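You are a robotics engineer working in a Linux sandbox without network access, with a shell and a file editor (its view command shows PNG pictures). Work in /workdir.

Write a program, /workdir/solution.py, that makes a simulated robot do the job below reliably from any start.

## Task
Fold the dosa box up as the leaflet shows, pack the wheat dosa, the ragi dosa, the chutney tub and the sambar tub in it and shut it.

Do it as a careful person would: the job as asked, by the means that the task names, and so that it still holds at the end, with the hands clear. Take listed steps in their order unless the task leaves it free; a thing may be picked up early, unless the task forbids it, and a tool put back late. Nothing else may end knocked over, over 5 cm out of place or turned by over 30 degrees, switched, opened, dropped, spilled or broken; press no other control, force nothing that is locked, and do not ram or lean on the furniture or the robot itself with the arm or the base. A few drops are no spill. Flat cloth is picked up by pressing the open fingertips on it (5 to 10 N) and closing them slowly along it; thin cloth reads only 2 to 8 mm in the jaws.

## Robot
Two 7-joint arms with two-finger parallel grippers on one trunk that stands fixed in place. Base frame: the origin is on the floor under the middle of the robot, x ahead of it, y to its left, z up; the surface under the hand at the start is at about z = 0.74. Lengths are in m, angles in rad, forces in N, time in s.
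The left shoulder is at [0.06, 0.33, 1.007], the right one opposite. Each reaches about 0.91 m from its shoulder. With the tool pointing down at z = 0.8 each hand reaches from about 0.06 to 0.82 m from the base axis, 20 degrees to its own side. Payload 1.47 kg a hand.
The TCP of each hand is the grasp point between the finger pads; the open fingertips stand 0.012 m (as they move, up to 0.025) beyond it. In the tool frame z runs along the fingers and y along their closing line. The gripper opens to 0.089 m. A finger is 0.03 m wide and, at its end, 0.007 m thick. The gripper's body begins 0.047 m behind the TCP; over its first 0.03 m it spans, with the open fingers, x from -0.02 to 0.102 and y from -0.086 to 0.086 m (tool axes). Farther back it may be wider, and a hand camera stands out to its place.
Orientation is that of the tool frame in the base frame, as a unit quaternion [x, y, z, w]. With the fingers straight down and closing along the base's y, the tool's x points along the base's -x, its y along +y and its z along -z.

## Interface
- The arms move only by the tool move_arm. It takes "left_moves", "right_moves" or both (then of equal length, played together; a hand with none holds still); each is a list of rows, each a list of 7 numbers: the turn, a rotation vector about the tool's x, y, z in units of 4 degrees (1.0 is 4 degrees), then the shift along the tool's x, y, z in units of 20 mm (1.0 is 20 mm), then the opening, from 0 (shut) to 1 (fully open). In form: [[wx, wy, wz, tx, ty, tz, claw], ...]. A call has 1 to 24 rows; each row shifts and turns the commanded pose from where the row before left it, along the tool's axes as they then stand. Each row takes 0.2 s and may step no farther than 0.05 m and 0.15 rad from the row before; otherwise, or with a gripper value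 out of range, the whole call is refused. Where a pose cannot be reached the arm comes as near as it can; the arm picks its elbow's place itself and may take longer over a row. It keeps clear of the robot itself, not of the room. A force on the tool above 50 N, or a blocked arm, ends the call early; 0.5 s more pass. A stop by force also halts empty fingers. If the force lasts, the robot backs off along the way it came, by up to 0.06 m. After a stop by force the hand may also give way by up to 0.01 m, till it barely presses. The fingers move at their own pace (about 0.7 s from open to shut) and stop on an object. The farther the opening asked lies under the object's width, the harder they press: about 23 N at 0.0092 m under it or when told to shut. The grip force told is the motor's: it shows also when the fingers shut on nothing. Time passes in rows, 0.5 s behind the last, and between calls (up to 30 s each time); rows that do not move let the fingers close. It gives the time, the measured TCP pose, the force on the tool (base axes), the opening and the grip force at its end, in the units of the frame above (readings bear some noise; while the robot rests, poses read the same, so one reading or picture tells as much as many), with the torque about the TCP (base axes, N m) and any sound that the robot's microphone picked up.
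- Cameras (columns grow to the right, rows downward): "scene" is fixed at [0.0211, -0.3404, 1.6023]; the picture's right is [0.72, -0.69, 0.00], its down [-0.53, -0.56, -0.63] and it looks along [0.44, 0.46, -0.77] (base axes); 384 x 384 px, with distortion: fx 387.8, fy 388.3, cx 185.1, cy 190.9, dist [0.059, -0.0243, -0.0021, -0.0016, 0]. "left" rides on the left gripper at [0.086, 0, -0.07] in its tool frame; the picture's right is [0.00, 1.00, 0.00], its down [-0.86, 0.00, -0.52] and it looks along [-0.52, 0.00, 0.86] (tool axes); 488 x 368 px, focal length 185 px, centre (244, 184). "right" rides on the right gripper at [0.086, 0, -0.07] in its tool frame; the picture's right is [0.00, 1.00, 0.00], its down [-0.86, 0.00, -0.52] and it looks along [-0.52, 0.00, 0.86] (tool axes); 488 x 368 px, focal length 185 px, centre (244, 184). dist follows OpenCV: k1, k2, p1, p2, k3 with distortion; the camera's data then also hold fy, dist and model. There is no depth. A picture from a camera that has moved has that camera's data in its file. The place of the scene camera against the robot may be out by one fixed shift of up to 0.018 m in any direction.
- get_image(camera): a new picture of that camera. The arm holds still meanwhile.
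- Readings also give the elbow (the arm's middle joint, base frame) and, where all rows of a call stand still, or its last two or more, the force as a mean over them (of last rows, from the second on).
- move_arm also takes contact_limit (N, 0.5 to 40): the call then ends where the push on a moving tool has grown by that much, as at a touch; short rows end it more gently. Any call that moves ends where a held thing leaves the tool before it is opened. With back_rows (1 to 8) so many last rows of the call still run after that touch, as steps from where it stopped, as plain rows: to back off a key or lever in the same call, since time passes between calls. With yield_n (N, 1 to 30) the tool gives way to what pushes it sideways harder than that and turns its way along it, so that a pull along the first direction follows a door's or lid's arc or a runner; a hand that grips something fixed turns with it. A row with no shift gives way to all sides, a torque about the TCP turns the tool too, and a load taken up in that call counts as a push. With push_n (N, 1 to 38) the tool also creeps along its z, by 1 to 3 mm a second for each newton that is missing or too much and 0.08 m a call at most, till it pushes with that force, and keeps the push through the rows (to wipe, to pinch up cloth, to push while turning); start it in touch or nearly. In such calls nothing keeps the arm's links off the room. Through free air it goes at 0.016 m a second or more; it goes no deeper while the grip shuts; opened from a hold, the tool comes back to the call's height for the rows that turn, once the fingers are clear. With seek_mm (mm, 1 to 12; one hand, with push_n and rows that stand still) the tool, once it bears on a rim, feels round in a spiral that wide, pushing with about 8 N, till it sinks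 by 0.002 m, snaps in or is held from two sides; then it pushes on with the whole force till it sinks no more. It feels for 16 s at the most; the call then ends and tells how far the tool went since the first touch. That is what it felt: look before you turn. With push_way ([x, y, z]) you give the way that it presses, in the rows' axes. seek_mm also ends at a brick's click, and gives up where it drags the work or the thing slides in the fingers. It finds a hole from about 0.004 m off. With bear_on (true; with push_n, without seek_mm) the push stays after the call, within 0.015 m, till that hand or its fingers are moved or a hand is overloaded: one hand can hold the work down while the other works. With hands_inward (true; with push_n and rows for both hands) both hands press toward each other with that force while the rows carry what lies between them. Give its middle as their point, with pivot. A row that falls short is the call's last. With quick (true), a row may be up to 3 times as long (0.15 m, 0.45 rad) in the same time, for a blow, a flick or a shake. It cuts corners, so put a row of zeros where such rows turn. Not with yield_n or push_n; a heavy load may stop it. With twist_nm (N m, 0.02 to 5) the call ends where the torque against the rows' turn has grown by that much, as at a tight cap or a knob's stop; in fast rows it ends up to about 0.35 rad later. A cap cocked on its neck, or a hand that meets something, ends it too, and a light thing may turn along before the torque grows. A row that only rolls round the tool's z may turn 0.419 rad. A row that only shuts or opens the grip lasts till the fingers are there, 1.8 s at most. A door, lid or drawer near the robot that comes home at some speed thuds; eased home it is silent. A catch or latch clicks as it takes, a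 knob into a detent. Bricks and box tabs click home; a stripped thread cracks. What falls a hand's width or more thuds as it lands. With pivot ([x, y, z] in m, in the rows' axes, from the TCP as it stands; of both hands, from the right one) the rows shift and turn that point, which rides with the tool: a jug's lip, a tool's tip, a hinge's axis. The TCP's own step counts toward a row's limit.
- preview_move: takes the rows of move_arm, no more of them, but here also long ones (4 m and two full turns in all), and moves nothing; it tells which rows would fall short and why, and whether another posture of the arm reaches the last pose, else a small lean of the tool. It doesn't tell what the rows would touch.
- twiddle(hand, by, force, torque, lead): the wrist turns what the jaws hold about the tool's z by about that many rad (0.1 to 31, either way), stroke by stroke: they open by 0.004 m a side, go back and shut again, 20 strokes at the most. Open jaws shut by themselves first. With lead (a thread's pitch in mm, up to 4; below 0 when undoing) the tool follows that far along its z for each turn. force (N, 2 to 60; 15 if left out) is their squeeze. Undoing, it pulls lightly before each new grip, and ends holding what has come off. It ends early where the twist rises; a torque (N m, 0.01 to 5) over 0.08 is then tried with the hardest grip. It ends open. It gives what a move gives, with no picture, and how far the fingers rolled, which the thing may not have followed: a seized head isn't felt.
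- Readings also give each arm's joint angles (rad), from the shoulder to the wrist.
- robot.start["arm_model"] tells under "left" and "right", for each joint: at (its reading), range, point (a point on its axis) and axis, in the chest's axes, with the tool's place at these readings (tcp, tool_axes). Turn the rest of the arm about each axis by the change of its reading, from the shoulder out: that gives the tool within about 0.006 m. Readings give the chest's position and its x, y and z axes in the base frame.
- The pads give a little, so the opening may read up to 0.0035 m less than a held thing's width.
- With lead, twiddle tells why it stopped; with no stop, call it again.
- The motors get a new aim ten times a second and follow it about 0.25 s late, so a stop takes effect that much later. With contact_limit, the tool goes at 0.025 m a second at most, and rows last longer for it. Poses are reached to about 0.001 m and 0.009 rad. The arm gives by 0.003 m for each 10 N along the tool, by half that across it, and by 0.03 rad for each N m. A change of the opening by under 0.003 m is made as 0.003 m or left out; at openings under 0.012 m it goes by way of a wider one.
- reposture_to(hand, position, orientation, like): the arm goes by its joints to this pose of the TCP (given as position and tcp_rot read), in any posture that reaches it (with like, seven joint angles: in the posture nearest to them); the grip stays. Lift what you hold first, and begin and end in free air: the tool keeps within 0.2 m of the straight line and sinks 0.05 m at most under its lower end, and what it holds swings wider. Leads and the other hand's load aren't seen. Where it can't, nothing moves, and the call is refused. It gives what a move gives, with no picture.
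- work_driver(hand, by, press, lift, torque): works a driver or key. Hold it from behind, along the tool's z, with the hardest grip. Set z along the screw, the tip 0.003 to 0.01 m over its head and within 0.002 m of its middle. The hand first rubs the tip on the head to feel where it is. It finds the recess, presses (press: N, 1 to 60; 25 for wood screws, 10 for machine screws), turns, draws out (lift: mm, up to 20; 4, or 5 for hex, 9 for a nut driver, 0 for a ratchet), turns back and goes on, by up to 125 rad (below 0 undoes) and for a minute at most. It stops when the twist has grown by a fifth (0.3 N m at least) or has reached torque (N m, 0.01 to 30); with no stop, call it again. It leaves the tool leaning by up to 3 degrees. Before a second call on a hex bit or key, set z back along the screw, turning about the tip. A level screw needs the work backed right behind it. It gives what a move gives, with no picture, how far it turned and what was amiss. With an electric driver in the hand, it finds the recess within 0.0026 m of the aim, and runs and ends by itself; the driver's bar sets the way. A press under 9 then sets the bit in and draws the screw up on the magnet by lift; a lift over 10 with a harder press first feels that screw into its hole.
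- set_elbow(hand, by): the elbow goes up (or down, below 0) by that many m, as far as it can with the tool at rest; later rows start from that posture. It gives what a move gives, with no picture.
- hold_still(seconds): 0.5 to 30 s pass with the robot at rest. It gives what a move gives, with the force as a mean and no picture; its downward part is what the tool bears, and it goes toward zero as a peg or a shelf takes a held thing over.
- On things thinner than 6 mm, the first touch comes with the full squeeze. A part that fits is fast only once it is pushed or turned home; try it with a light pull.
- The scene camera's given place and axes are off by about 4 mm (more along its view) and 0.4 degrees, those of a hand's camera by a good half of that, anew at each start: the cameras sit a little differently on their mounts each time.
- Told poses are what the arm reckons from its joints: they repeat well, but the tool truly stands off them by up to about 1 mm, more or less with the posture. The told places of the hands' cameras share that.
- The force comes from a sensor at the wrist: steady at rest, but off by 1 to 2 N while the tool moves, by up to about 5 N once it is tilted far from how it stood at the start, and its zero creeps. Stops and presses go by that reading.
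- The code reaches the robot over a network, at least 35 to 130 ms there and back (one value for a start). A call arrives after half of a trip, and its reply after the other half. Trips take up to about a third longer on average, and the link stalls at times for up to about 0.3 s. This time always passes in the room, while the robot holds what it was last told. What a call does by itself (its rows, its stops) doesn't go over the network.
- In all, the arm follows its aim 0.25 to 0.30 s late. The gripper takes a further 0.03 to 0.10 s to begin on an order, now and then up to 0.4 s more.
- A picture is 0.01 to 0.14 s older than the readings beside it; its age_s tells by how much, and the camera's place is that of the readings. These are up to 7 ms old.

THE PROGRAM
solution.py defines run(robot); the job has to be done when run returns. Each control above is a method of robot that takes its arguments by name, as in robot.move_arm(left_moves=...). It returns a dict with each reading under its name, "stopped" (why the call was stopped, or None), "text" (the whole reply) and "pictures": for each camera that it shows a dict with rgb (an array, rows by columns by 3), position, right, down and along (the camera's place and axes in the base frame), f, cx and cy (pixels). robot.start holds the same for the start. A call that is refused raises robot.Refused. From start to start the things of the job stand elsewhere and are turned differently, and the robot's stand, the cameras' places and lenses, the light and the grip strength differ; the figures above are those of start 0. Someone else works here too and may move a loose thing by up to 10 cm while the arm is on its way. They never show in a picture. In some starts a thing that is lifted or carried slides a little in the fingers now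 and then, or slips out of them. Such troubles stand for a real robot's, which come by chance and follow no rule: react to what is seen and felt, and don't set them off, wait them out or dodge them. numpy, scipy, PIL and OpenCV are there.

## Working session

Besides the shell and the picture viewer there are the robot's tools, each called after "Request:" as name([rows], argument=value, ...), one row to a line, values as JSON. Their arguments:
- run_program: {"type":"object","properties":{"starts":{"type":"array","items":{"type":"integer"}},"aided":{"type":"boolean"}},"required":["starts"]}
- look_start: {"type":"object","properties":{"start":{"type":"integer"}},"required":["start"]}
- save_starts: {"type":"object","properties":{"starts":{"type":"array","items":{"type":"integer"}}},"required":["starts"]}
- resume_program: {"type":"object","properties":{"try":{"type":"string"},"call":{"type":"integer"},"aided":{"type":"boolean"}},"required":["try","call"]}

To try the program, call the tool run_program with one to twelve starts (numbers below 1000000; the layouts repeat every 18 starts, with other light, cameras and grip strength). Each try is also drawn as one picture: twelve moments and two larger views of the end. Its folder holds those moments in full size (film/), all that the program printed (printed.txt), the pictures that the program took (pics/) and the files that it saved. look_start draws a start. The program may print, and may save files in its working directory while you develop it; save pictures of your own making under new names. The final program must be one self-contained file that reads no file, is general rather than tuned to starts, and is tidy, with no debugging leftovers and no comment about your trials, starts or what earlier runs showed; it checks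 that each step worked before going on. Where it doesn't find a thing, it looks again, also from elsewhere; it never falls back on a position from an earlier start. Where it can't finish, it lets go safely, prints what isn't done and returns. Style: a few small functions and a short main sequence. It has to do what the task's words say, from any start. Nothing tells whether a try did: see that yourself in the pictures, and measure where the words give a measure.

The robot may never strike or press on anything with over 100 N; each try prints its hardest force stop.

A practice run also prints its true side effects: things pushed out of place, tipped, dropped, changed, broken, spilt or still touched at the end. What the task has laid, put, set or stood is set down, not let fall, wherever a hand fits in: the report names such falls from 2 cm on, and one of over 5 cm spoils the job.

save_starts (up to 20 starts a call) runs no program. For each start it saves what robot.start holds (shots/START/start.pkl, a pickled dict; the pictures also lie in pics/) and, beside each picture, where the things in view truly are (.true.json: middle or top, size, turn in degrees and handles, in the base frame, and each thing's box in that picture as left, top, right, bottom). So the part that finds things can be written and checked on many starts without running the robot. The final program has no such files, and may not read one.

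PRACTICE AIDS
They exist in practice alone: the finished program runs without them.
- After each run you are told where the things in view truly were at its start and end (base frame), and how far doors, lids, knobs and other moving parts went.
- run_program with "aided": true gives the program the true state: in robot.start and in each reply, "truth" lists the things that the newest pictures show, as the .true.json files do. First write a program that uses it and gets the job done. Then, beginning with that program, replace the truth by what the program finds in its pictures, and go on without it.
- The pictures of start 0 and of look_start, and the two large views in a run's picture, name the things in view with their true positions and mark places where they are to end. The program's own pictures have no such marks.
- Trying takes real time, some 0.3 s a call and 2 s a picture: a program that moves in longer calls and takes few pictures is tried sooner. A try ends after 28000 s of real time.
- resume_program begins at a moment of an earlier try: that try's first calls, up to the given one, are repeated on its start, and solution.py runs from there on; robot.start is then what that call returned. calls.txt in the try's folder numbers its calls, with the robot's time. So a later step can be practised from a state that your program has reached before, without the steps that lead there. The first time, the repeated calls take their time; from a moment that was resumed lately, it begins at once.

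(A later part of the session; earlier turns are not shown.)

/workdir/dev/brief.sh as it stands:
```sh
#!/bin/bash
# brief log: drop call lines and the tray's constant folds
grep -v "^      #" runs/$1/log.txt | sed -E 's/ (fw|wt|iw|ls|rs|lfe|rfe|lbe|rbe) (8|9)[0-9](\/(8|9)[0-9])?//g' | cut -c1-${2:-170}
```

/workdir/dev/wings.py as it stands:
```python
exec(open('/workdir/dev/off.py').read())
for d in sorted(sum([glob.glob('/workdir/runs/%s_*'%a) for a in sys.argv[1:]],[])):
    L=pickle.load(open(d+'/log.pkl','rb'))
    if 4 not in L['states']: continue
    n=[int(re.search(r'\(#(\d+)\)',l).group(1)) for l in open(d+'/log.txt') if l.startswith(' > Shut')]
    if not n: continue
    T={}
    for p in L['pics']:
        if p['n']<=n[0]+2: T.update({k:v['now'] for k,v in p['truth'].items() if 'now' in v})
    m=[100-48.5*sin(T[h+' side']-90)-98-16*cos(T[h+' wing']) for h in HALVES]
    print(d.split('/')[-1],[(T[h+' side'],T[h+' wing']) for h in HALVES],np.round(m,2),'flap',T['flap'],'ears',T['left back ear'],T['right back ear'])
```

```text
truly, at the start (base frame, m): dosa box middle [0.547, 0.225, 0.741], turned -103.0 degrees; wheat dosa middle [0.571, -0.08, 0.765], turned 157.0 degrees; dosa box inside top [0.549, 0.225, 0.743], turned -103.0 degrees; ragi dosa middle [0.54, -0.143, 0.765], turned 152.0 degrees; chutney tub middle [0.54, -0.247, 0.767], turned 154.0 degrees; sambar tub middle [0.459, -0.208, 0.767], turned 154.0 degrees; parts board middle [0.53, -0.165, 0.745], turned 154.0 degrees; dosa box back wall middle [0.655, 0.2, 0.741], turned to -0.0 degrees (shut 90.0, open 0.0); dosa box left side middle [0.576, 0.348, 0.741], turned to 0.0 degrees (shut 90.0, open 0.0); dosa box left back ear middle [0.683, 0.322, 0.741], turned to 0.0 degrees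 (shut 90.0, open 0.0); dosa box front wall middle [0.439, 0.251, 0.741], turned to -0.0 degrees (shut 90.0, open 0.0); dosa box right side middle [0.518, 0.103, 0.741], turned to 0.0 degrees (shut 90.0, open 0.0); dosa box wall top middle [0.412, 0.257, 0.741], turned to -0.0 degrees (shut 90.0, open 0.0); dosa box left front ear middle [0.466, 0.373, 0.741], turned to -0.0 degrees (shut 90.0, open 0.0); dosa box right back ear middle [0.626, 0.078, 0.741], turned to 0.0 degrees (shut 90.0, open 0.0); dosa box inner wall middle [0.386, 0.263, 0.741], turned to -0.0 degrees (shut 90.0, open 0.0)
truly, at the end (base frame, m): dosa box wall top middle [0.279, 0.155, 0.79], turned to 89.4 degrees (shut 90.0, open 0.0); dosa box lid middle [0.363, 0.189, 0.788], turned to 93.4 degrees (shut 90.0, open 0.0); dosa box lid flap middle [0.287, 0.158, 0.768], turned to 86.3 degrees (shut 90.0, open 0.0); dosa box inner wall middle [0.283, 0.156, 0.766], turned to 89.8 degrees (shut 90.0, open 0.0); dosa box front wall middle [0.276, 0.154, 0.766], turned to 89.4 degrees (shut 90.0, open 0.0); dosa box left lid wing middle [0.324, 0.278, 0.77], turned to 89.0 degrees (shut 90.0, open 0.0); dosa box left side middle [0.318, 0.28, 0.766], turned to 89.8 degrees (shut 90.0, open 0.0); dosa box right side middle [0.395, 0.092, 0.766], turned to 90.0 degrees (shut 90.0, open 0.0); dosa box back wall middle [0.438, 0.219, 0.766], turned to 87.4 degrees (shut 90.0, open 0.0); parts board middle [0.53, -0.165, 0.745], turned 154.0 degrees
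truly, parts that move: dosa box back wall turns from 90 (shut) to 0 (open) degrees: -0 at the start, -0.1 to 90.5 on the way, 87.4 at the end; dosa box left side turns from 90 (shut) to 0 (open) degrees: 0 at the start, 0 to 148.3 on the way, 89.8 at the end; dosa box left back ear turns from 90 (shut) to 0 (open) degrees: 0 at the start, -34.6 to 146.6 on the way, 89.4 at the end; dosa box front wall turns from 90 (shut) to 0 (open) degrees: -0 at the start, -0 to 90.6 on the way, 89.4 at the end; dosa box right side turns from 90 (shut) to 0 (open) degrees: 0 at the start, 0 to 148.1 on the way, 90 at the end; dosa box wall top turns from 90 (shut) to 0 (open) degrees: -0 at the start, -0 to 97.5 on the way, 89.4 at the end; dosa box left front ear turns from 90 (shut) to 0 (open) degrees: -0 at the start, -34.7 to 151.7 on the way, 89.6 at the end; dosa box right back ear turns from 90 (shut) to 0 (open) degrees: 0 at the start, -33.7 to 152 on the way, 89.4 at the end
== finished (#448 t817) mounts [array([-0.6,  1.8, -0.3, -1.3,  2.5,  1.7]), array([-0.1,  0.5, -3.6,  2. ,  2.2, -0.9])]

start 239: the program ran to its end; ended at 848 s after 454 calls; force stops 1, the hardest at 50 N; side effects: none; picture: runs/065_start239/film.png
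truly, at the start (base frame, m): dosa box middle [0.544, 0.163, 0.741], turned -84.0 degrees; wheat dosa middle [0.429, -0.054, 0.765], turned -171.0 degrees; dosa box inside top [0.545, 0.163, 0.743], turned -84.0 degrees; ragi dosa middle [0.435, -0.124, 0.765], turned -176.0 degrees; chutney tub middle [0.489, -0.213, 0.767], turned -174.0 degrees; sambar tub middle [0.4, -0.221, 0.767], turned -174.0 degrees; parts board middle [0.438, -0.147, 0.745], turned -174.0 degrees; dosa box front wall middle [0.434, 0.151, 0.741], turned to -0.0 degrees (shut 90.0, open 0.0); dosa box wall top middle [0.406, 0.148, 0.741], turned to -0.0 degrees (shut 90.0, open 0.0); dosa box right front ear middle [0.445, 0.026, 0.741], turned to -0.0 degrees (shut 90.0, open 0.0); dosa box inner wall middle [0.38, 0.146, 0.741], turned to -0.0 degrees (shut 90.0, open 0.0); dosa box right side middle [0.557, 0.038, 0.741], turned to 0.0 degrees (shut 90.0, open 0.0); dosa box left front ear middle [0.419, 0.276, 0.741], turned to -0.0 degrees (shut 90.0, open 0.0); dosa box left side middle [0.531, 0.288, 0.741], turned to 0.0 degrees (shut 90.0, open 0.0); dosa box back wall middle [0.654, 0.174, 0.741], turned to -0.0 degrees (shut 90.0, open 0.0); dosa box right back ear middle [0.666, 0.049, 0.741], turned to 0.0 degrees (shut 90.0, open 0.0)
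truly, at the end (base frame, m): dosa box wall top middle [0.287, 0.166, 0.79], turned to 89.6 degrees (shut 90.0, open 0.0); dosa box lid middle [0.37, 0.203, 0.788], turned to 93.6 degrees (shut 90.0, open 0.0); dosa box lid flap middle [0.295, 0.169, 0.767], turned to 86.1 degrees (shut 90.0, open 0.0); dosa box front wall middle [0.284, 0.165, 0.766], turned to 89.4 degrees (shut 90.0, open 0.0); dosa box left lid wing middle [0.328, 0.29, 0.769], turned to 89.9 degrees (shut 90.0, open 0.0); dosa box left side middle [0.322, 0.293, 0.766], turned to 90.0 degrees (shut 90.0, open 0.0); dosa box right side middle [0.405, 0.107, 0.766], turned to 89.7 degrees (shut 90.0, open 0.0); dosa box back wall middle [0.444, 0.236, 0.766], turned to 87.4 degrees (shut 90.0, open 0.0); parts board middle [0.438, -0.147, 0.745], turned -174.0 degrees
truly, parts that move: dosa box front wall turns from 90 (shut) to 0 (open) degrees: -0 at the start, -0 to 90.6 on the way, 89.4 at the end; dosa box wall top turns from 90 (shut) to 0 (open) degrees: -0 at the start, -0 to 97.7 on the way, 89.6 at the end; dosa box right front ear turns from 90 (shut) to 0 (open) degrees: -0 at the start, -36.5 to 146.4 on the way, 89.6 at the end; dosa box inner wall turns from 90 (shut) to 0 (open) degrees: -0 at the start, -0 to 109.8 on the way, 89.5 at the end; dosa box right side turns from 90 (shut) to 0 (open) degrees: 0 at the start, 0 to 148.7 on the way, 89.7 at the end; dosa box left front ear turns from 90 (shut) to 0 (open) degrees: -0 at the start, -30.2 to 144.9 on the way, 89.6 at the end; dosa box left side turns from 90 (shut) to 0 (open) degrees: 0 at the start, 0 to 147.1 on the way, 90 at the end; dosa box back wall turns from 90 (shut) to 0 (open) degrees: -0 at the start,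 -0.2 to 90.5 on the way, 87.4 at the end
== finished (#454 t848) mounts [array([-0.6,  1.9, -0.1,  0.5,  0.6, -2.5]), array([ 1.5,  1.9, -5.1,  0.2,  0.7,  2.5])]

start 240: the program ran to its end; ended at 914 s after 505 calls; force stops 0; side effects: none; picture: runs/065_start240/film.png
truly, at the start (base frame, m): dosa box middle [0.507, 0.193, 0.741], turned -118.0 degrees; wheat dosa middle [0.641, -0.094, 0.765], turned 145.0 degrees; dosa box inside top [0.509, 0.192, 0.743], turned -118.0 degrees; ragi dosa middle [0.599, -0.15, 0.765], turned 140.0 degrees; chutney tub middle [0.577, -0.252, 0.767], turned 142.0 degrees; sambar tub middle [0.506, -0.197, 0.767], turned 142.0 degrees; parts board middle [0.584, -0.169, 0.745], turned 142.0 degrees; dosa box right side middle [0.448, 0.082, 0.741], turned to 0.0 degrees (shut 90.0, open 0.0); dosa box right front ear middle [0.349, 0.135, 0.741], turned to -0.0 degrees (shut 90.0, open 0.0); dosa box front wall middle [0.409, 0.245, 0.741], turned to -0.0 degrees (shut 90.0, open 0.0); dosa box right lid wing middle [0.646, -0.013, 0.741], turned to 0.0 degrees (shut 90.0, open 0.0); dosa box right back ear middle [0.545, 0.03, 0.741], turned to 0.0 degrees (shut 90.0, open 0.0); dosa box wall top middle [0.385, 0.258, 0.741], turned to -0.0 degrees (shut 90.0, open 0.0); dosa box back wall middle [0.605, 0.141, 0.741], turned to -0.0 degrees (shut 90.0, open 0.0); dosa box inner wall middle [0.361, 0.271, 0.741], turned to -0.0 degrees (shut 90.0, open 0.0); dosa box left side middle [0.566, 0.304, 0.741], turned to 0.0 degrees (shut 90.0, open 0.0)
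truly, at the end (base frame, m): dosa box wall top middle [0.302, 0.192, 0.79], turned to 89.9 degrees (shut 90.0, open 0.0); dosa box lid middle [0.379, 0.238, 0.788], turned to 92.6 degrees (shut 90.0, open 0.0); dosa box lid flap middle [0.309, 0.196, 0.766], turned to 87.3 degrees (shut 90.0, open 0.0); dosa box inner wall middle [0.305, 0.194, 0.766], turned to 89.2 degrees (shut 90.0, open 0.0); dosa box front wall middle [0.299, 0.19, 0.766], turned to 89.4 degrees (shut 90.0, open 0.0); dosa box left lid wing middle [0.326, 0.32, 0.769], turned to 90.2 degrees (shut 90.0, open 0.0); dosa box left side middle [0.321, 0.322, 0.766], turned to 90.5 degrees (shut 90.0, open 0.0); dosa box right side middle [0.426, 0.148, 0.766], turned to 89.3 degrees (shut 90.0, open 0.0); dosa box back wall middle [0.448, 0.28, 0.766], turned to 88.6 degrees (shut 90.0, open 0.0); parts board middle [0.584, -0.169, 0.745], turned 142.0 degrees
truly, parts that move: dosa box right side turns from 90 (shut) to 0 (open) degrees: 0 at the start, 0 to 147.5 on the way, 89.3 at the end; dosa box right front ear turns from 90 (shut) to 0 (open) degrees: -0 at the start, -31.2 to 144.7 on the way, 89.6 at the end; dosa box front wall turns from 90 (shut) to 0 (open) degrees: -0 at the start, -0 to 90.6 on the way, 89.4 at the end; dosa box right lid wing turns from 90 (shut) to 0 (open) degrees: 0 at the start, 0 to 149.1 on the way, 88.3 at the end; dosa box right back ear turns from 90 (shut) to 0 (open) degrees: 0 at the start, -31.2 to 146.3 on the way, 89.5 at the end; dosa box wall top turns from 90 (shut) to 0 (open) degrees: -0 at the start, -0 to 97.3 on the way, 89.9 at the end; dosa box back wall turns from 90 (shut) to 0 (open) degrees: -0 at the start, -0.3 to 90.5 on the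 way, 88.6 at the end; dosa box inner wall turns from 90 (shut) to 0 (open) degrees: -0 at the start, -0 to 109.5 on the way, 89.2 at the end
Trying again: stopped in row 2 (right hand): the held thing left the tool; the commanded p
Trying again: stopped in row 9 (right hand): the held thing left the tool; the commanded p
== finished (#505 t914) mounts [array([ 3.9,  1.7,  3.5,  1.3, -0.6, -1.3]), array([-2.5,  0.5, -3.3,  0.4,  0.6,  3. ])]

start 241: the program ran to its end; ended at 886 s after 448 calls; force stops 0; side effects: none; picture: runs/065_start241/film.png
truly, at the start (base frame, m): dosa box middle [0.484, 0.212, 0.741], turned -122.0 degrees; wheat dosa middle [0.472, -0.066, 0.765], turned -165.0 degrees; dosa box inside top [0.486, 0.211, 0.743], turned -122.0 degrees; ragi dosa middle [0.486, -0.134, 0.765], turned -170.0 degrees; chutney tub middle [0.55, -0.217, 0.767], turned -168.0 degrees; sambar tub middle [0.461, -0.235, 0.767], turned -168.0 degrees; parts board middle [0.491, -0.158, 0.745], turned -168.0 degrees; dosa box right side middle [0.418, 0.105, 0.741], turned to 0.0 degrees (shut 90.0, open 0.0); dosa box right front ear middle [0.323, 0.164, 0.741], turned to -0.0 degrees (shut 90.0, open 0.0); dosa box front wall middle [0.39, 0.27, 0.741], turned to -0.0 degrees (shut 90.0, open 0.0); dosa box right back ear middle [0.512, 0.047, 0.741], turned to 0.0 degrees (shut 90.0, open 0.0); dosa box back wall middle [0.578, 0.154, 0.741], turned to -0.0 degrees (shut 90.0, open 0.0); dosa box wall top middle [0.367, 0.285, 0.741], turned to -0.0 degrees (shut 90.0, open 0.0); dosa box inner wall middle [0.344, 0.299, 0.741], turned to -0.0 degrees (shut 90.0, open 0.0); dosa box left side middle [0.55, 0.319, 0.741],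 turned to 0.0 degrees (shut 90.0, open 0.0); dosa box left front ear middle [0.455, 0.378, 0.741], turned to -0.0 degrees (shut 90.0, open 0.0)
truly, at the end (base frame, m): dosa box wall top middle [0.328, 0.159, 0.789], turned to 91.0 degrees (shut 90.0, open 0.0); dosa box lid middle [0.404, 0.208, 0.788], turned to 92.9 degrees (shut 90.0, open 0.0); dosa box lid flap middle [0.335, 0.164, 0.767], turned to 86.9 degrees (shut 90.0, open 0.0); dosa box front wall middle [0.325, 0.158, 0.766], turned to 89.4 degrees (shut 90.0, open 0.0); dosa box left lid wing middle [0.348, 0.288, 0.769], turned to 89.9 degrees (shut 90.0, open 0.0); dosa box left side middle [0.343, 0.29, 0.766], turned to 90.1 degrees (shut 90.0, open 0.0); dosa box right side middle [0.454, 0.12, 0.766], turned to 89.3 degrees (shut 90.0, open 0.0); dosa box back wall middle [0.472, 0.253, 0.766], turned to 88.1 degrees (shut 90.0, open 0.0); parts board middle [0.491, -0.158, 0.745], turned -168.0 degrees
truly, parts that move: dosa box right side turns from 90 (shut) to 0 (open) degrees: 0 at the start, 0 to 148.5 on the way, 89.3 at the end; dosa box right front ear turns from 90 (shut) to 0 (open) degrees: -0 at the start, -35.6 to 145.1 on the way, 89.6 at the end; dosa box front wall turns from 90 (shut) to 0 (open) degrees: -0 at the start, -0 to 90.6 on the way, 89.4 at the end; dosa box right back ear turns from 90 (shut) to 0 (open) degrees: 0 at the start, -35.5 to 144.1 on the way, 89.4 at the end; dosa box back wall turns from 90 (shut) to 0 (open) degrees: -0 at the start, -0.2 to 90.5 on the way, 88.1 at the end; dosa box wall top turns from 90 (shut) to 0 (open) degrees: -0 at the start, -0 to 97.6 on the way, 91 at the end; dosa box inner wall turns from 90 (shut) to 0 (open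) degrees: -0 at the start, -0 to 110 on the way, 88.1 at the end; dosa box left side turns from 90 (shut) to 0 (open) degrees: 0 at the start, 0 to 146.7 on the way, 90.1 at the end
== finished (#448 t886) mounts [array([-0.7, -1.9, -6.6, -0.2, -0.8,  1.9]), array([ 2. ,  1.4,  1.9, -0. , -4.6,  2.9])]

start 242: the program ran to its end; ended at 842 s after 447 calls; force stops 0; side effects: none; picture: runs/065_start242/film.png
truly, at the start (base frame, m): dosa box middle [0.388, 0.205, 0.741], turned -97.0 degrees; wheat dosa middle [0.36, -0.097, 0.765], turned -105.0 degrees; dosa box inside top [0.389, 0.204, 0.743], turned -97.0 degrees; ragi dosa middle [0.427, -0.118, 0.765], turned -110.0 degrees; chutney tub middle [0.53, -0.104, 0.767], turned -108.0 degrees; sambar tub middle [0.502, -0.19, 0.767], turned -108.0 degrees; parts board middle [0.449, -0.126, 0.745], turned -108.0 degrees; dosa box back wall middle [0.498, 0.191, 0.741], turned to -0.0 degrees (shut 90.0, open 0.0); dosa box right side middle [0.372, 0.08, 0.741], turned to 0.0 degrees (shut 90.0, open 0.0); dosa box right back ear middle [0.481, 0.066, 0.741], turned to 0.0 degrees (shut 90.0, open 0.0); dosa box front wall middle [0.278, 0.218, 0.741], turned to -0.0 degrees (shut 90.0, open 0.0); dosa box left side middle [0.403, 0.329, 0.741], turned to 0.0 degrees (shut 90.0, open 0.0); dosa box lid middle [0.602, 0.178, 0.741], turned to 0.0 degrees (shut 90.0, open 0.0); dosa box left back ear middle [0.513, 0.315, 0.741], turned to 0.0 degrees (shut 90.0, open 0.0); dosa box right front ear middle [0.261, 0.094, 0.741], turned to -0.0 degrees (shut 90.0, open 0.0); dosa box right lid wing middle [0.591, 0.063, 0.741], turned to 0.0 degrees (shut 90.0, open 0.0)
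truly, at the end (base frame, m): dosa box wall top middle [0.298, 0.162, 0.79], turned to 89.6 degrees (shut 90.0, open 0.0); dosa box lid middle [0.381, 0.199, 0.789], turned to 93.0 degrees (shut 90.0, open 0.0); dosa box lid flap middle [0.306, 0.165, 0.769], turned to 86.6 degrees (shut 90.0, open 0.0); dosa box inner wall middle [0.302, 0.163, 0.766], turned to 89.6 degrees (shut 90.0, open 0.0); dosa box front wall middle [0.295, 0.161, 0.766], turned to 89.4 degrees (shut 90.0, open 0.0); dosa box left lid wing middle [0.338, 0.286, 0.77], turned to 89.6 degrees (shut 90.0, open 0.0); dosa box right side middle [0.416, 0.104, 0.766], turned to 90.1 degrees (shut 90.0, open 0.0); dosa box left side middle [0.333, 0.289, 0.766], turned to 89.8 degrees (shut 90.0, open 0.0); dosa box back wall middle [0.454, 0.232, 0.766], turned to 87.4 degrees (shut 90.0, open 0.0); parts board middle [0.449, -0.126, 0.745], turned -108.0 degrees
truly, parts that move: dosa box back wall turns from 90 (shut) to 0 (open) degrees: -0 at the start, -0 to 90.5 on the way, 87.4 at the end; dosa box right side turns from 90 (shut) to 0 (open) degrees: 0 at the start, 0 to 149.1 on the way, 90.1 at the end; dosa box right back ear turns from 90 (shut) to 0 (open) degrees: 0 at the start, -38 to 148.5 on the way, 89.4 at the end; dosa box front wall turns from 90 (shut) to 0 (open) degrees: -0 at the start, -0 to 90.6 on the way, 89.4 at the end; dosa box left side turns from 90 (shut) to 0 (open) degrees: 0 at the start, 0 to 147.5 on the way, 89.8 at the end; dosa box lid turns from 90 (shut) to 0 (open) degrees: 0 at the start, -0.9 to 93 on the way, 93 at the end; dosa box left back ear turns from 90 (shut) to 0 (open) degrees: 0 at the start, -31 to 145.6 on the way, 89.4 at the end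; dosa box right front ear turns from 90 (shut) to 0 (open) degrees: -0 at the start, -38.1 to 151.1 on the way, 89.6 at the end
== finished (#447 t842) mounts [array([ 1.6,  0.2,  0.2, -2.9, -3.2,  1.1]), array([ 0.4, -0.7, -0.4,  0.2,  6. ,  3.2])]

start 243: the program ran to its end; ended at 846 s after 453 calls; force stops 1, the hardest at 50 N; side effects: none; picture: runs/065_start243/film.png
truly, at the start (base frame, m): dosa box middle [0.432, 0.204, 0.741], turned -92.0 degrees; wheat dosa middle [0.488, -0.228, 0.765], turned 17.0 degrees; dosa box inside top [0.434, 0.204, 0.743], turned -92.0 degrees; ragi dosa middle [0.472, -0.16, 0.765], turned 12.0 degrees; chutney tub middle [0.406, -0.08, 0.767], turned 14.0 degrees; sambar tub middle [0.493, -0.058, 0.767], turned 14.0 degrees; dosa box back wall middle [0.543, 0.2, 0.741], turned to -0.0 degrees (shut 90.0, open 0.0); dosa box left side middle [0.436, 0.329, 0.741], turned to 0.0 degrees (shut 90.0, open 0.0); dosa box right side middle [0.428, 0.078, 0.741], turned to 0.0 degrees (shut 90.0, open 0.0); dosa box front wall middle [0.321, 0.207, 0.741], turned to -0.0 degrees (shut 90.0, open 0.0); dosa box left back ear middle [0.546, 0.325, 0.741], turned to 0.0 degrees (shut 90.0, open 0.0); dosa box right back ear middle [0.538, 0.075, 0.741], turned to 0.0 degrees (shut 90.0, open 0.0); dosa box wall top middle [0.294, 0.208, 0.741], turned to -0.0 degrees (shut 90.0, open 0.0); dosa box left front ear middle [0.324, 0.333, 0.741], turned to -0.0 degrees (shut 90.0, open 0.0); dosa box right front ear middle [0.315, 0.082, 0.741], turned to -0.0 degrees (shut 90.0, open 0.0); dosa box inner wall middle [0.267, 0.209, 0.741], turned to -0.0 degrees (shut 90.0, open 0.0)
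truly, at the end (base frame, m): dosa box wall top middle [0.296, 0.156, 0.79], turned to 89.5 degrees (shut 90.0, open 0.0); dosa box lid middle [0.378, 0.192, 0.789], turned to 91.5 degrees (shut 90.0, open 0.0); dosa box lid flap middle [0.303, 0.159, 0.768], turned to 88.5 degrees (shut 90.0, open 0.0); dosa box front wall middle [0.293, 0.155, 0.766], turned to 89.4 degrees (shut 90.0, open 0.0); dosa box left lid wing middle [0.337, 0.28, 0.77], turned to 90.0 degrees (shut 90.0, open 0.0); dosa box left side middle [0.333, 0.283, 0.766], turned to 90.2 degrees (shut 90.0, open 0.0); dosa box right side middle [0.414, 0.096, 0.766], turned to 89.2 degrees (shut 90.0, open 0.0); dosa box back wall middle [0.453, 0.224, 0.766], turned to 89.0 degrees (shut 90.0, open 0.0); parts board middle [0.466, -0.137, 0.745], turned 14.0 degrees
truly, parts that move: dosa box back wall turns from 90 (shut) to 0 (open) degrees: -0 at the start, -0.3 to 90.5 on the way, 89 at the end; dosa box left side turns from 90 (shut) to 0 (open) degrees: 0 at the start, 0 to 148 on the way, 90.2 at the end; dosa box right side turns from 90 (shut) to 0 (open) degrees: 0 at the start, 0 to 148.1 on the way, 89.2 at the end; dosa box front wall turns from 90 (shut) to 0 (open) degrees: -0 at the start, -0 to 90.6 on the way, 89.4 at the end; dosa box left back ear turns from 90 (shut) to 0 (open) degrees: 0 at the start, -33.6 to 147.4 on the way, 89.5 at the end; dosa box right back ear turns from 90 (shut) to 0 (open) degrees: 0 at the start, -34 to 145.8 on the way, 89.5 at the end; dosa box wall top turns from 90 (shut) to 0 (open) degrees: -0 at the start, -0 to 97.2 on the way, 89.5 at the end; dosa box left front ear turns from 90 (shut) to 0 (open) degrees: -0 at the start, -33.7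 to 149.7 on the way, 89.6 at the end
== finished (#453 t846) mounts [array([ 0.9, -2. , -1.3, -1.8, -1.9, -3.6]), array([-0. ,  2.3,  7.2, -0.2,  3.3, -1.9])]
```

View /workdir/runs/065_start240/film.png

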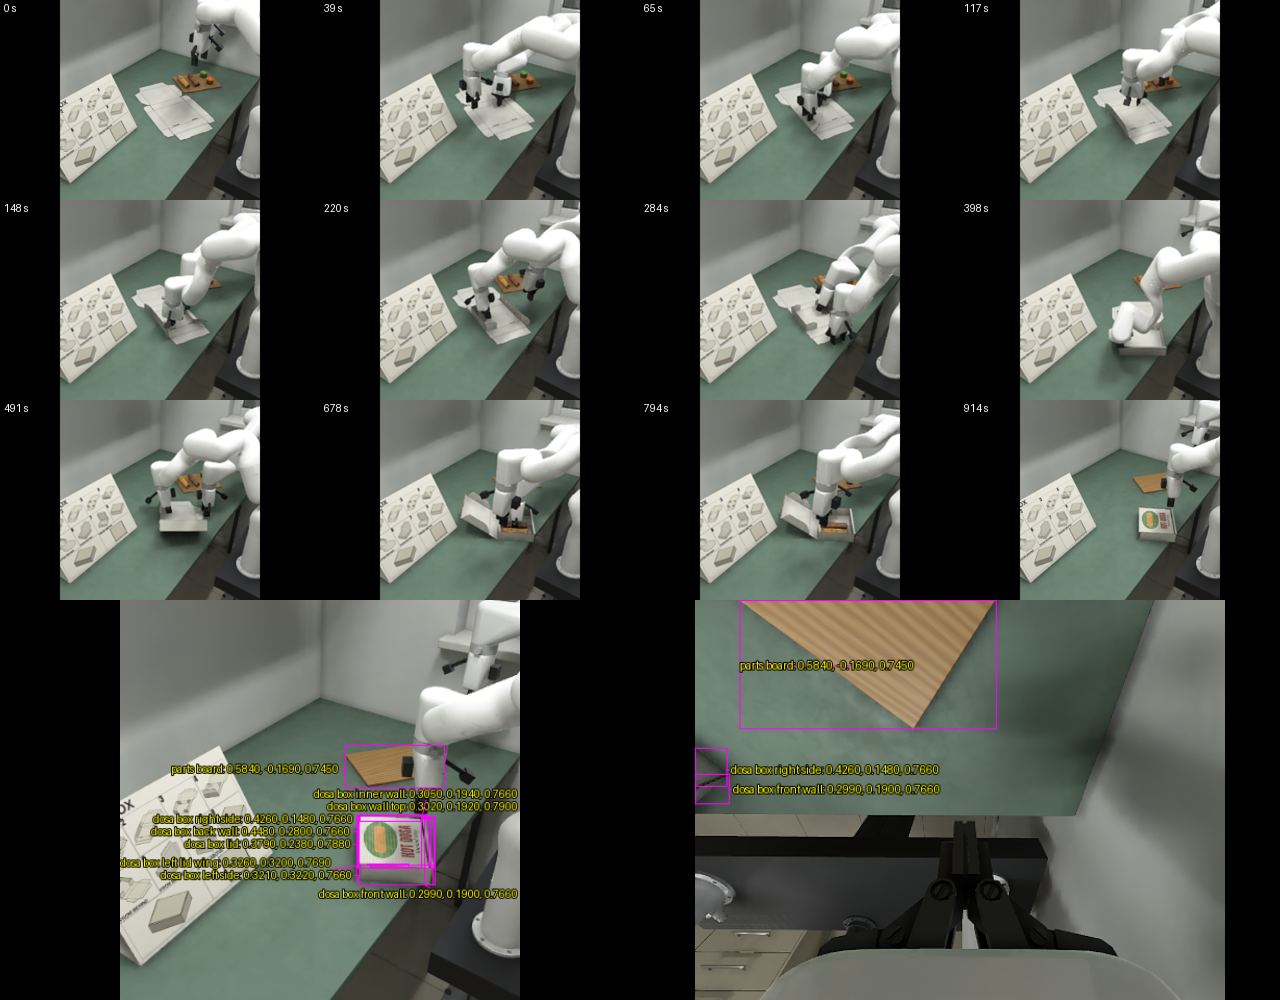

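```bash
cd /workdir && dev/brief.sh 065_start240 | sed -n '/== 3/,$p' | head -120; OMP_NUM_THREADS=1 python dev/wings.py 065; grep -l "Trying" runs/065_*/log.txt; ls runs/065_start240
```

```text
== 3 pack the food (#297 t585)
  #303 t595 survey[39] (0.379 0.372 -53.4) err [-0.8 -1.1 -0.4] TIP 0 bw 34/35 l 0/-1 f 61/61 lw 90/90 rw 90/88
  #307 t606 track[40] (0.380 0.373 -53.2) err [-1.1  0.2 -0.2] TIP 0 bw 35/35 l -1/-1 f 61 lw 90/90 rw 91
 > Slide [ 0.3787  0.237  30.6066]: left (1, 0) aid None  (#307)
  #313 t617 track[41] (0.378 0.238 30.8) err [-1.4  0.8 -0.2] TIP 0 bw 35/35 l -1/-1 f 61 lw 90/90 rw 91
  #314 food[42] wheat dosa None true ([0.641, -0.094, 0.765], 145.0, 0)
  #319 food[43] wheat dosa (array([ 0.644, -0.093,  0.75 ]), 145) true ([0.641, -0.094, 0.765], 145.0, 0)
  #323 food[44] wheat dosa (array([ 0.64 , -0.091,  0.75 ]), 145) true ([0.641, -0.094, 0.765], 145.0, 0)
  #336 t652 track[45] (0.378 0.238 30.7) err [-1.5  0.8 -0.3] TIP 0 bw 36/35 l -1 f 61 lw 90/90 rw 91
  #337 food[46] wheat dosa (array([0.354, 0.288, 0.743]), 31) true ([0.356, 0.287, 0.758], -149.0, 0)
  #338 food[47] ragi dosa None true ([0.599, -0.15, 0.765], 140.0, 0)
  #342 food[48] ragi dosa (array([ 0.596, -0.146,  0.75 ]), 141) true ([0.599, -0.15, 0.765], 140.0, 0)
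  #346 food[49] ragi dosa (array([ 0.595, -0.146,  0.75 ]), 141) true ([0.599, -0.15, 0.765], 140.0, 0)
  #358 t681 track[50] (0.379 0.237 30.6) err [-1.6 -0.2 -0.4] TIP 0 bw 36/35 l -1 f 61 lw 90 rw 91
  #359 food[51] ragi dosa (array([0.38 , 0.247, 0.743]), 31) true ([0.382, 0.246, 0.758], -149.0, 0)
  #360 food[52] chutney tub None true ([0.577, -0.252, 0.767], 142.0, 0)
  #364 food[53] chutney tub (array([ 0.578, -0.251,  0.75 ]), 130) true ([0.577, -0.252, 0.767], 142.0, 0)
  #368 food[54] chutney tub (array([ 0.595, -0.185,  0.75 ]), 15) true ([0.595, -0.18, 0.767], 141.0, 0)
  #372 food[55] chutney tub (array([ 0.595, -0.182,  0.75 ]), 117) true ([0.595, -0.18, 0.767], 141.0, 0)
  #376 food[56] chutney tub (array([ 0.597, -0.179,  0.75 ]), 1) true ([0.595, -0.18, 0.767], 141.0, 0)
   #382 stopped in row 2 (right hand): the held thing left the tool; the commanded pose is now the measured one
Trying again: stopped in row 2 (right hand): the held thing left the tool; the commanded pose is now the measured one
  #392 t725 survey[57] (0.379 0.237 30.6) err [-1.2 -0.6 -0.4] TIP 0 bw 35 l -1/-1 f 62 lw 90 rw 90/88
  #393 food[58] chutney tub None true ([0.594, -0.179, 0.767], 142.0, 0)
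  #396 food[59] chutney tub (array([ 0.595, -0.178,  0.75 ]), 0) true ([0.594, -0.179, 0.767], 142.0, 0)
  #400 food[60] chutney tub (array([ 0.591, -0.18 ,  0.75 ]), 37) true ([0.594, -0.179, 0.767], 142.0, 0)
   #407 stopped in row 9 (right hand): the held thing left the tool; the commanded pose is now the measured one
Trying again: stopped in row 9 (right hand): the held thing left the tool; the commanded pose is now the measured one
  #418 t769 survey[61] (0.379 0.237 30.6) err [-1.2 -0.4 -0.4] TIP 0 bw 36 l -2/-1 f 63 lw 90 rw 89/88
  #419 food[62] chutney tub (array([ 0.603, -0.15 ,  0.75 ]), 2) true ([0.596, -0.154, 0.767], 163.0, 0)
  #424 food[63] chutney tub (array([ 0.598, -0.154,  0.75 ]), 37) true ([0.596, -0.154, 0.767], 163.0, 0)
  #437 t800 track[64] (0.379 0.237 30.7) err [-1.1 -0.5 -0.3] TIP 0 bw 36/35 l -3/-1 f 63 lw 90 rw 89/88
  #438 food[65] chutney tub (array([0.434, 0.21 , 0.743]), 30) true ([0.433, 0.208, 0.76], -168.0, 0)
  #439 food[66] sambar tub None true ([0.506, -0.197, 0.767], 142.0, 0)
  #444 food[67] sambar tub (array([ 0.507, -0.196,  0.75 ]), 128) true ([0.506, -0.197, 0.767], 142.0, 0)
  #449 food[68] sambar tub (array([ 0.506, -0.196,  0.75 ]), 146) true ([0.506, -0.197, 0.767], 142.0, 0)
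  #461 t832 track[69] (0.380 0.237 30.5) err [-0.9 -0.7 -0.5] TIP 0 bw 35/35 l -3 f 63 lw 90 rw 90
  #462 food[70] sambar tub (array([0.381, 0.178, 0.743]), 31) true ([0.379, 0.176, 0.76], 172.0, 0)
  #467 t836 track[71] (0.379 0.237 30.7) err [-1.5 -0.3 -0.3] TIP 0 bw 35/35 l -3 f 63 lw 90 rw 89
  #468 food[72] wheat dosa (array([0.353, 0.29 , 0.743]), 31) true ([0.354, 0.289, 0.758], -149.0, 0)
  #469 food[73] ragi dosa (array([0.379, 0.249, 0.743]), 31) true ([0.381, 0.247, 0.758], -150.0, 0)
  #470 food[74] chutney tub (array([0.436, 0.21 , 0.743]), 31) true ([0.433, 0.208, 0.76], -168.0, 0)
  #471 food[75] sambar tub (array([0.38 , 0.178, 0.743]), 161) true ([0.379, 0.176, 0.76], 172.0, 0)
== 4 shut the lid (#471 t836)
  #476 t845 track[76] (0.379 0.236 30.7) err [-1.7 -1.2 -0.3] TIP 0 bw 35 l -1/-1 f 62/61 lw 90/90 rw 88/88
 > Shut : left 90 aid 180  (#476)
  #479 t848 track[77] (0.380 0.236 30.7) err [-1.2 -1.1 -0.3] TIP 0 bw 34 l -0/-1 f 62/61 lw 90/90 rw 87
  #496 t889 track[78] (0.373 0.234 30.4) err [-0.7 -1.2 -0.6] TIP 0 bw 89 l 92/93 f 88/87 lw 88/90 rw 88/88
  #500 t906 track[79] (0.373 0.235 30.9) err [ 0.4  0.1 -0.1] TIP 0 bw 88 l 92/93 f 88/87 lw 88/90 rw 88/88
 > Press : left 180 aid None  (#500)
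  #505 t914 track[80] (0.374 0.235 30.9) err [ 0.7  0.1 -0.1] TIP 0 bw 88 l 92/93 f 88/87 lw 88/90 rw 88/88
== finished (#505 t914) mounts [array([ 3.9,  1.7,  3.5,  1.3, -0.6, -1.3]), array([-2.5,  0.5, -3.3,  0.4,  0.6,  3. ])]
065_start217 [(89.7, 88.8), (89.1, 87.5)] [1.92 2.06] flap 62.1 ears 84.5 83.5
065_start235 [(89.9, 89.6), (89.5, 88.7)] [1.97 2.06] flap 61.7 ears 85.3 84.7
065_start236 [(89.2, 89.7), (90.3, 88.4)] [2.59 1.3 ] flap 61.5 ears 84.3 85.9
065_start237 [(89.8, 90.4), (90.0, 88.2)] [2.28 1.5 ] flap 61.5 ears 86.4 88.6
065_start238 [(89.8, 89.0), (90.1, 87.9)] [1.89 1.33] flap 61.8 ears 85.1 86.9
065_start239 [(90.0, 90.2), (89.7, 88.1)] [2.06 1.72] flap 62.0 ears 85.5 87.5
065_start240 [(90.6, 90.4), (89.3, 88.3)] [1.6  2.12] flap 61.3 ears 86.3 84.4
065_start241 [(90.2, 90.0), (89.3, 88.9)] [1.83 2.29] flap 61.5 ears 88.0 84.4
065_start242 [(89.8, 89.9), (90.1, 88.5)] [2.14 1.5 ] flap 61.2 ears 85.2 85.5
065_start243 [(90.2, 90.0), (89.2, 88.1)] [1.83 2.15] flap 61.6 ears 85.9 84.4
065_start253 [(90.0, 88.9), (89.7, 87.7)] [1.69 1.61] flap 60.8 ears 85.9 85.0
065_start271 [(89.9, 88.3), (89.1, 87.2)] [1.61 1.98] flap 60.7 ears 85.2 84.1
runs/065_start240/log.txt
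calls.txt
film
film.png
log.pkl
log.txt
pics
printed.txt
solution.py
```

```bash
cd /workdir && for s in 237 239 243; do echo == $s; grep -n "> Roll" runs/065_start$s/log.txt; n=$(grep -n "stopped.*force\|50 N\|above" runs/065_start$s/log.txt | head -1 | cut -d: -f1); awk -v a=$((n-14)) -v b=$((n+14)) 'NR>=a && NR<=b' runs/065_start$s/log.txt | cut -c1-200; done
```

```text
== 237
126: > Roll : left 90 aid ((0.035, -0.035), 315)  (#162)
  #158 t318 track[19] (0.506 0.202 -26.4) err [-1.1 -0.6 -0.4] fw 46/45 ls 90/87 lfe 87/86 lbe 87/87 rs 90/85 rfe 84/84 rbe 90/90
      #161 l [-178.3   -0.1  159.3] [ 0.3  0.1 -0.2] w 0.0 g 22.4 o [0. 0. 0.]
  #162 t325 track[20] (0.507 0.202 -26.6) err [-0.3  0.2 -0.6] fw 47/45 ls 90/87 lfe 87/86 lbe 87/87 rs 90/85 rfe 85/84 rbe 90/90
 > Roll : left 90 aid ((0.035, -0.035), 315)  (#162)
      #163 r [ 39.5 -39.6  32.7] [0.2 0.2 0.3] w 0.0 g 22.9 o [-0.  0. -0.]
      #164 r [ 38.5 -41.   29.3] [-1.7  2.2 30.5] w 0.0 g 22.2 o [-0.  0.  0.]
      #165 r [ 38.4 -41.1  29.3] [-0.7  0.5 33.2] w 0.0 g 21.5 o [ 0. -0. -0.]
      #166 r [ 38.4 -41.1  29.3] [ 0.2  0.5 33.1] w 0.0 g 22.1 o [ 0. -0.  0.]
  #167 t332 track[21] (0.507 0.203 -26.2) err [-0.5  0.9 -0.2] fw 47/45 ls 90/87 lfe 88/86 lbe 87/87 rs 90/85 rfe 85/84 rbe 90/90
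      #168 l [-178.     0.4   87.2] [ 0.2 -0.2 -0.2] w 0.0 g 23.1 o [ 0.  0. 33.]
      #169 l [-55.8  -0.   80.6] [1.5 1.1 4.7] w 0.0 g 22.7 o [ 0.  1. 33.]
      #170 l [-73.   -0.1  37.7] [-4.1  0.1  7.1] w 30.8 g 4.8 o [ 0.  1. 33.]
      #171 l [-70.6  -0.1  33.7] [-2.7 -0.2  5.1] w 34.7 g 3.7 o [ 0.  1. 33.]
      #172 l [-81.2  -0.5  36.2] [ 2.4  1.1 -9.2] w 13.3 g 11.7 o [-0. -2. 34.]
   #173 stopped in row 1 (right hand): the force on the tool passed its limit at 50 N (the readings are from after the stop); the commanded pose is now the measured one
      #173 l [-81.4  -0.4  36.1] [ 0.1 -0.3 -0.2] w 15.7 g 0.1 o [-0. -1.  3.]
      #174 r [ 38.3 -42.7  29.4] [-1.4  1.3 32.1] w 0.0 g 22.0 o [ 0. -0.  0.]
      #175 r [ 38.3 -42.7  29.3] [-1.2 -0.9 32.7] w 0.0 g 22.1 o [ 2. -0. -0.]
      #176 r [ 38.2 -42.7  29.3] [-0.1  0.6 33.4] w 0.0 g 22.0 o [ 2. -0. -0.]
      #177 l [-79.8  -0.1  32.3] [ 1.9 -0.5  1.1] w 19.2 g 0.9 o [-0.  1. 33.]
      #178 l [-85.8  -1.1  35.5] [ 10.6  -2.3 -11.2] w 9.5 g 15.7 o [-2.  0. 34.]
      #179 l [-86.4  -1.6  33.8] [0.  0.  0.1] w 39.5 g 0.2 o [-2.  1. 33.]
      #180 l [-84.    0.1  94.5] [ 0.3 -0.3 -0.1] w 39.5 g 0.0 o [-2.  1. 33.]
      #181 l [-83.   -0.1  81.7] [-0.   0.1  0.2] w 0.0 g 22.9 o [-2.  1. 34.]
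   #182 heard: click, click
      #182 l [-83.2  -0.6  76.1] [-0.3 -0.1  0.3] w 0.0 g 23.1 o [-2.  1. 33.]
      #183 l [-81.5  -0.3  74.4] [-9.3 -2.4 25.2] w 0.0 g 22.0 o [-1.  2. 32.]
      #184 l [-83.3  -0.2 149.1] [-0.1 -0.2  0.1] w 0.0 g 22.7 o [-2.  1. 33.]
      #185 r [ 38.3 -47.3  61.5] [ 0.2 -0.2  0.4] w 0.0 g 22.4 o [ 0. -0. -0.]
== 239
123: > Roll : left -90 aid ((0.035, -0.035), 315)  (#158)
  #154 t319 track[19] (0.519 0.161 -24.6) err [ 0.4 -1.   0.4] fw 47/45 ls 87/85 lfe 84/83 lbe 85/85 rs 87/86 rfe 84/84 rbe 89/88
      #157 l [-178.3   -0.2  159.6] [-0.3 -0.1  0.4] w 0.0 g 22.9 o [-0. -0.  0.]
  #158 t327 track[20] (0.518 0.161 -24.6) err [-0.3 -0.7  0.4] fw 46/45 ls 86/85 lfe 83/83 lbe 85/85 rs 87/86 rfe 84/84 rbe 89/88
 > Roll : left -90 aid ((0.035, -0.035), 315)  (#158)
      #159 r [ 38.6 -38.6  32.2] [-0.1 -0.2  0.6] w 0.0 g 20.4 o [-0. -0.  1.]
      #160 r [ 38.1 -40.6  29.3] [-2.3  1.2 31.9] w 0.0 g 21.9 o [-0. -0.  0.]
      #161 r [ 38.  -40.5  29.2] [-0.6  0.2 33.1] w 0.0 g 21.8 o [-0. -0.  0.]
      #162 r [ 38.  -40.5  29.2] [ 0.5  0.9 32.6] w 0.0 g 22.0 o [-0. -0.  0.]
  #163 t334 track[21] (0.519 0.161 -24.6) err [-0.  -0.7  0.4] fw 46/45 ls 86/85 lfe 83/83 lbe 85/85 rs 86/86 rfe 84/84 rbe 89/88
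      #164 l [-178.4    0.5   86.2] [-0.1 -0.2  0.5] w 0.0 g 22.6 o [ 0.  1. 33.]
      #165 l [-55.6  -0.1  81.7] [1.1 0.3 5.7] w 0.0 g 22.8 o [ 0.  1. 33.]
      #166 l [-72.1   0.   39.4] [-5.2 -0.6  9.7] w 31.7 g 5.7 o [ 1.  1. 32.]
      #167 l [-70.4   0.   34.5] [-2.8  0.6  4.7] w 35.3 g 6.1 o [ 1.  1. 33.]
      #168 l [-81.1  -0.3  35.6] [ 3.1  0.1 -8.7] w 13.5 g 12.2 o [ 0. -0. 34.]
   #169 stopped in row 2 (right hand): the force on the tool passed its limit at 50 N (the readings are from after the stop); the commanded pose is now the measured one
      #169 l [-81.2  -0.1  35.7] [-0.3  0.1  0.4] w 15.5 g 0.1 o [ 0. -1.  1.]
      #170 r [ 37.2 -41.6  29.4] [-2.4 -0.2 32.1] w 0.0 g 22.3 o [-0.  0.  0.]
      #171 r [ 37.2 -41.7  29.4] [-1.8 -0.3 33.3] w 0.0 g 21.8 o [ 3.  0. -0.]
      #172 r [ 37.1 -41.7  29.4] [ 0.4 -0.5 32.6] w 0.0 g 22.3 o [ 2.  0. -0.]
      #173 l [-79.7  -0.3  32.8] [1.6 0.1 1.6] w 19.5 g 0.8 o [ 0. -0. 32.]
      #174 l [-85.9  -1.2  34.5] [ 10.5  -2.2 -10.5] w 9.6 g 15.5 o [-2. -1. 34.]
      #175 l [-86.7  -1.8  33. ] [-0.   0.1  0.7] w 39.6 g 0.1 o [-2.  0. 32.]
      #176 l [-84.7  -0.5  93.3] [-0.2 -0.1  0.4] w 39.6 g 0.0 o [-1.  1. 32.]
      #177 l [-83.9   0.3  81.5] [-0.3 -0.3  0.6] w 0.0 g 22.5 o [-2. -0. 33.]
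   #178 heard: click, click
      #178 l [-82.9   0.2  76. ] [-0.4  0.1  1.1] w 0.0 g 22.9 o [-2.  0. 32.]
      #179 l [-81.5  -0.   74.5] [-9.7  0.2 25.7] w 0.0 g 22.6 o [-1.  1. 32.]
      #180 l [-83.3   0.  147.7] [-0.2 -0.2  0.3] w 0.0 g 22.4 o [-2.  0. 32.]
      #181 r [ 37.  -45.6  62. ] [-0.  -0.4 -0.1] w 0.0 g 19.9 o [-0. -0.  0.]
== 243
123: > Roll : left 90 aid ((0.035, -0.035), 315)  (#155)
      #154 l [-178.9   -0.2  159.5] [-0.2 -0.   0.1] w 0.0 g 21.3 o [-0. -0. -0.]
  #155 t320 track[20] (0.500 0.204 -28.2) err [-0.2 -0.3 -0.2] fw 46/45 ls 87/86 lfe 87/86 lbe 85/85 rs 87/85 rfe 83/83 rbe 84/84
 > Roll : left 90 aid ((0.035, -0.035), 315)  (#155)
      #156 r [ 40.  -40.6  32.6] [-0.2  0.1 -0.2] w 0.0 g 17.2 o [-0. -0.  0.]
      #157 r [ 39.1 -42.8  28.5] [-2.   1.3 31.5] w 0.0 g 21.8 o [-0. -0.  0.]
      #158 r [ 39.1 -42.8  28.5] [-1.4  0.1 33.1] w 0.0 g 21.8 o [-0.  0.  0.]
      #159 r [ 39.1 -42.8  28.5] [-0.7 -0.5 33.1] w 0.0 g 22.2 o [-0. -0.  0.]
      #160 r [ 39.  -42.9  28.5] [ 0.7  1.  32.3] w 0.0 g 22.0 o [-0. -0.  0.]
  #161 t327 track[21] (0.500 0.204 -28.3) err [-0.1 -0.6 -0.3] fw 46/45 ls 87/86 lfe 86/86 lbe 85/85 rs 86/85 rfe 83/83 rbe 84/84
      #162 l [-178.6    0.1   86.4] [-0.4 -0.  -0.3] w 0.0 g 21.7 o [ 1.  1. 32.]
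      #163 l [-56.    0.3  81. ] [ 0.8 -0.2  5.1] w 0.0 g 21.2 o [ 1.  1. 32.]
      #164 l [-72.8   0.6  39.3] [-5.8  0.4  9.2] w 30.4 g 5.0 o [ 1.  1. 32.]
      #165 l [-71.    0.3  34.1] [-4.3 -0.7  6.5] w 33.6 g 3.9 o [ 1.  1. 32.]
      #166 l [-81.5  -1.   36.3] [ 4.4  0.4 -8.7] w 14.5 g 17.0 o [ 0. -1. 34.]
   #167 stopped in row 2 (right hand): the force on the tool passed its limit at 50 N (the readings are from after the stop); the commanded pose is now the measured one
      #167 l [-81.9  -0.9  36.2] [-0.2 -0.  -0.3] w 16.8 g 0.2 o [ 0. -1.  2.]
      #168 r [ 38.1 -43.6  28.6] [-2.6 -1.1 32.5] w 0.0 g 21.4 o [-0. -0.  0.]
      #169 r [ 38.  -43.8  28.6] [-1.   1.5 32.4] w 0.0 g 21.9 o [ 2. -0. -0.]
      #170 r [ 38.  -43.7  28.6] [-0.7 -0.7 33.1] w 0.0 g 22.7 o [ 3. -0. -1.]
      #171 r [ 37.9 -43.7  28.6] [ 0.5  0.7 32.5] w 0.0 g 22.1 o [ 3. -0. -1.]
      #172 l [-79.2  -0.2  32.8] [0.8 0.1 1.7] w 20.5 g 0.0 o [ 1.  1. 32.]
      #173 l [-86.2  -1.2  35. ] [  9.9  -1.9 -10.9] w 9.7 g 10.2 o [-1. -0. 34.]
      #174 l [-86.8  -1.7  33.1] [-0.  -0.4 -0.2] w 39.6 g 0.0 o [-1.  0. 33.]
      #175 l [-84.   -0.3  93.4] [-0.3  0.2 -0.5] w 39.6 g 0.1 o [-1.  0. 33.]
      #176 l [-83.8   0.1  80.9] [-0.2 -0.2 -0.2] w 0.0 g 22.7 o [-1.  0. 33.]
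   #177 heard: click, click
      #177 l [-83.3  -0.3  76.1] [-1.  -0.1  1. ] w 0.0 g 23.2 o [-1.  0. 33.]
      #178 l [-81.5  -0.3  74.3] [-9.4 -3.  24.9] w 0.0 g 22.2 o [-1.  1. 32.]
      #179 l [-82.7   0.9 149.6] [-0.1 -0.3  0.3] w 0.0 g 23.5 o [-1. -0. 33.]
```

```bash
cd /workdir && grep -l "passed its limit" runs/0{59,61,65}_*/log.txt; for f in $(grep -l "passed its limit" runs/0{59,61}_*/log.txt); do grep -B2 -A1 "passed its limit" $f | cut -c1-120; done; grep -n "bear(" src/*.py; cat dev/ed.py
```

```text
runs/059_start180/log.txt
runs/059_start182/log.txt
runs/059_start199/log.txt
runs/061_start225/log.txt
runs/061_start232/log.txt
runs/065_start237/log.txt
runs/065_start239/log.txt
runs/065_start243/log.txt
      #167 l [-70.5   0.   34.6] [-1.7 -0.4  5.4] w 35.3 g 3.1 o [ 1.  0. 32.]
      #168 l [-81.6  -0.8  35.6] [ 4.6  0.6 -8.5] w 13.7 g 12.2 o [-1. -1. 34.]
   #169 stopped in row 1 (right hand): the force on the tool passed its limit at 50 N (the readings are from after the s
      #169 l [-81.9  -0.9  35.2] [ 0.2 -0.3  0.4] w 15.8 g 0.1 o [-0. -1.  2.]
      #165 l [-70.6  -0.   35.1] [-2.6  0.9  6.4] w 35.3 g 2.5 o [ 0.  1. 32.]
      #166 l [-81.   -0.8  36.2] [ 4.4  0.4 -8.3] w 15.1 g 15.9 o [ 0. -0. 33.]
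   #167 stopped in row 1 (right hand): the force on the tool passed its limit at 50 N (the readings are from after the s
      #167 l [-81.3  -0.5  35.7] [ 0.2  0.3 -0.1] w 17.6 g 0.0 o [-1. -1.  1.]
      #185 r [-70.7  -0.7  35.5] [-1.9 -0.4  5.8] w 33.2 g 3.8 o [ 1.  0. 33.]
      #186 r [-78.8   0.2  37.8] [ 7.3 -2.5 -5.1] w 19.2 g 17.5 o [ 0.  2. 34.]
   #187 stopped in row 2 (left hand): the force on the tool passed its limit at 50 N (the readings are from after the st
      #187 r [-79.3   0.3  37.7] [0.9 0.2 0.7] w 22.4 g 1.6 o [1. 2. 3.]
      #161 l [-71.    0.4  35.1] [-4.7 -0.2  8.7] w 34.3 g 5.0 o [ 1.  2. 31.]
      #162 l [-82.   -0.1  36.5] [ 2.8  1.4 -8.7] w 13.3 g 16.9 o [-1. -2. 35.]
   #163 stopped in row 1 (right hand): the force on the tool passed its limit at 50 N (the readings are from after the s
      #163 l [-82.1  -0.1  36.2] [ 0.6 -0.3 -0.2] w 16.0 g 0.0 o [-0. -1. -0.]
      #166 l [-71.7   0.4  32.8] [-1.4 -0.5  2.8] w 33.2 g 3.5 o [ 0.  0. 33.]
      #167 l [-82.3   0.2  35.5] [ 2.9 -0.8 -8.4] w 12.1 g 11.2 o [-0. -0. 34.]
   #168 stopped in row 1 (right hand): the force on the tool passed its limit at 50 N (the readings are from after the s
      #168 l [-82.4   0.1  36. ] [-0.1 -0.1  0.2] w 13.9 g 0.2 o [ 0. -1.  2.]
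src/a_core.py:224:    def bear(self, against):
src/a_core.py:237:    def unbear(self):
src/e_moves.py:58:        arm.bear(box.R @ self.push)
src/e_moves.py:267:                arm.other.bear(box.R @ self.push)
src/g_job.py:100:        arm.unbear()
def edit(p,*pairs):
    p='/workdir/src/'+p; s=open(p).read()
    for a,b in pairs:
        assert a in s,(p,a)
        s=s.replace(a,b)
    open(p,'w').write(s)
def between(p,a,b,new):
    p='/workdir/src/'+p; s=open(p).read(); i=s.index(a); j=s.index(b,i) if b else len(s)
    open(p,'w').write(s[:i]+new+s[j:])
```

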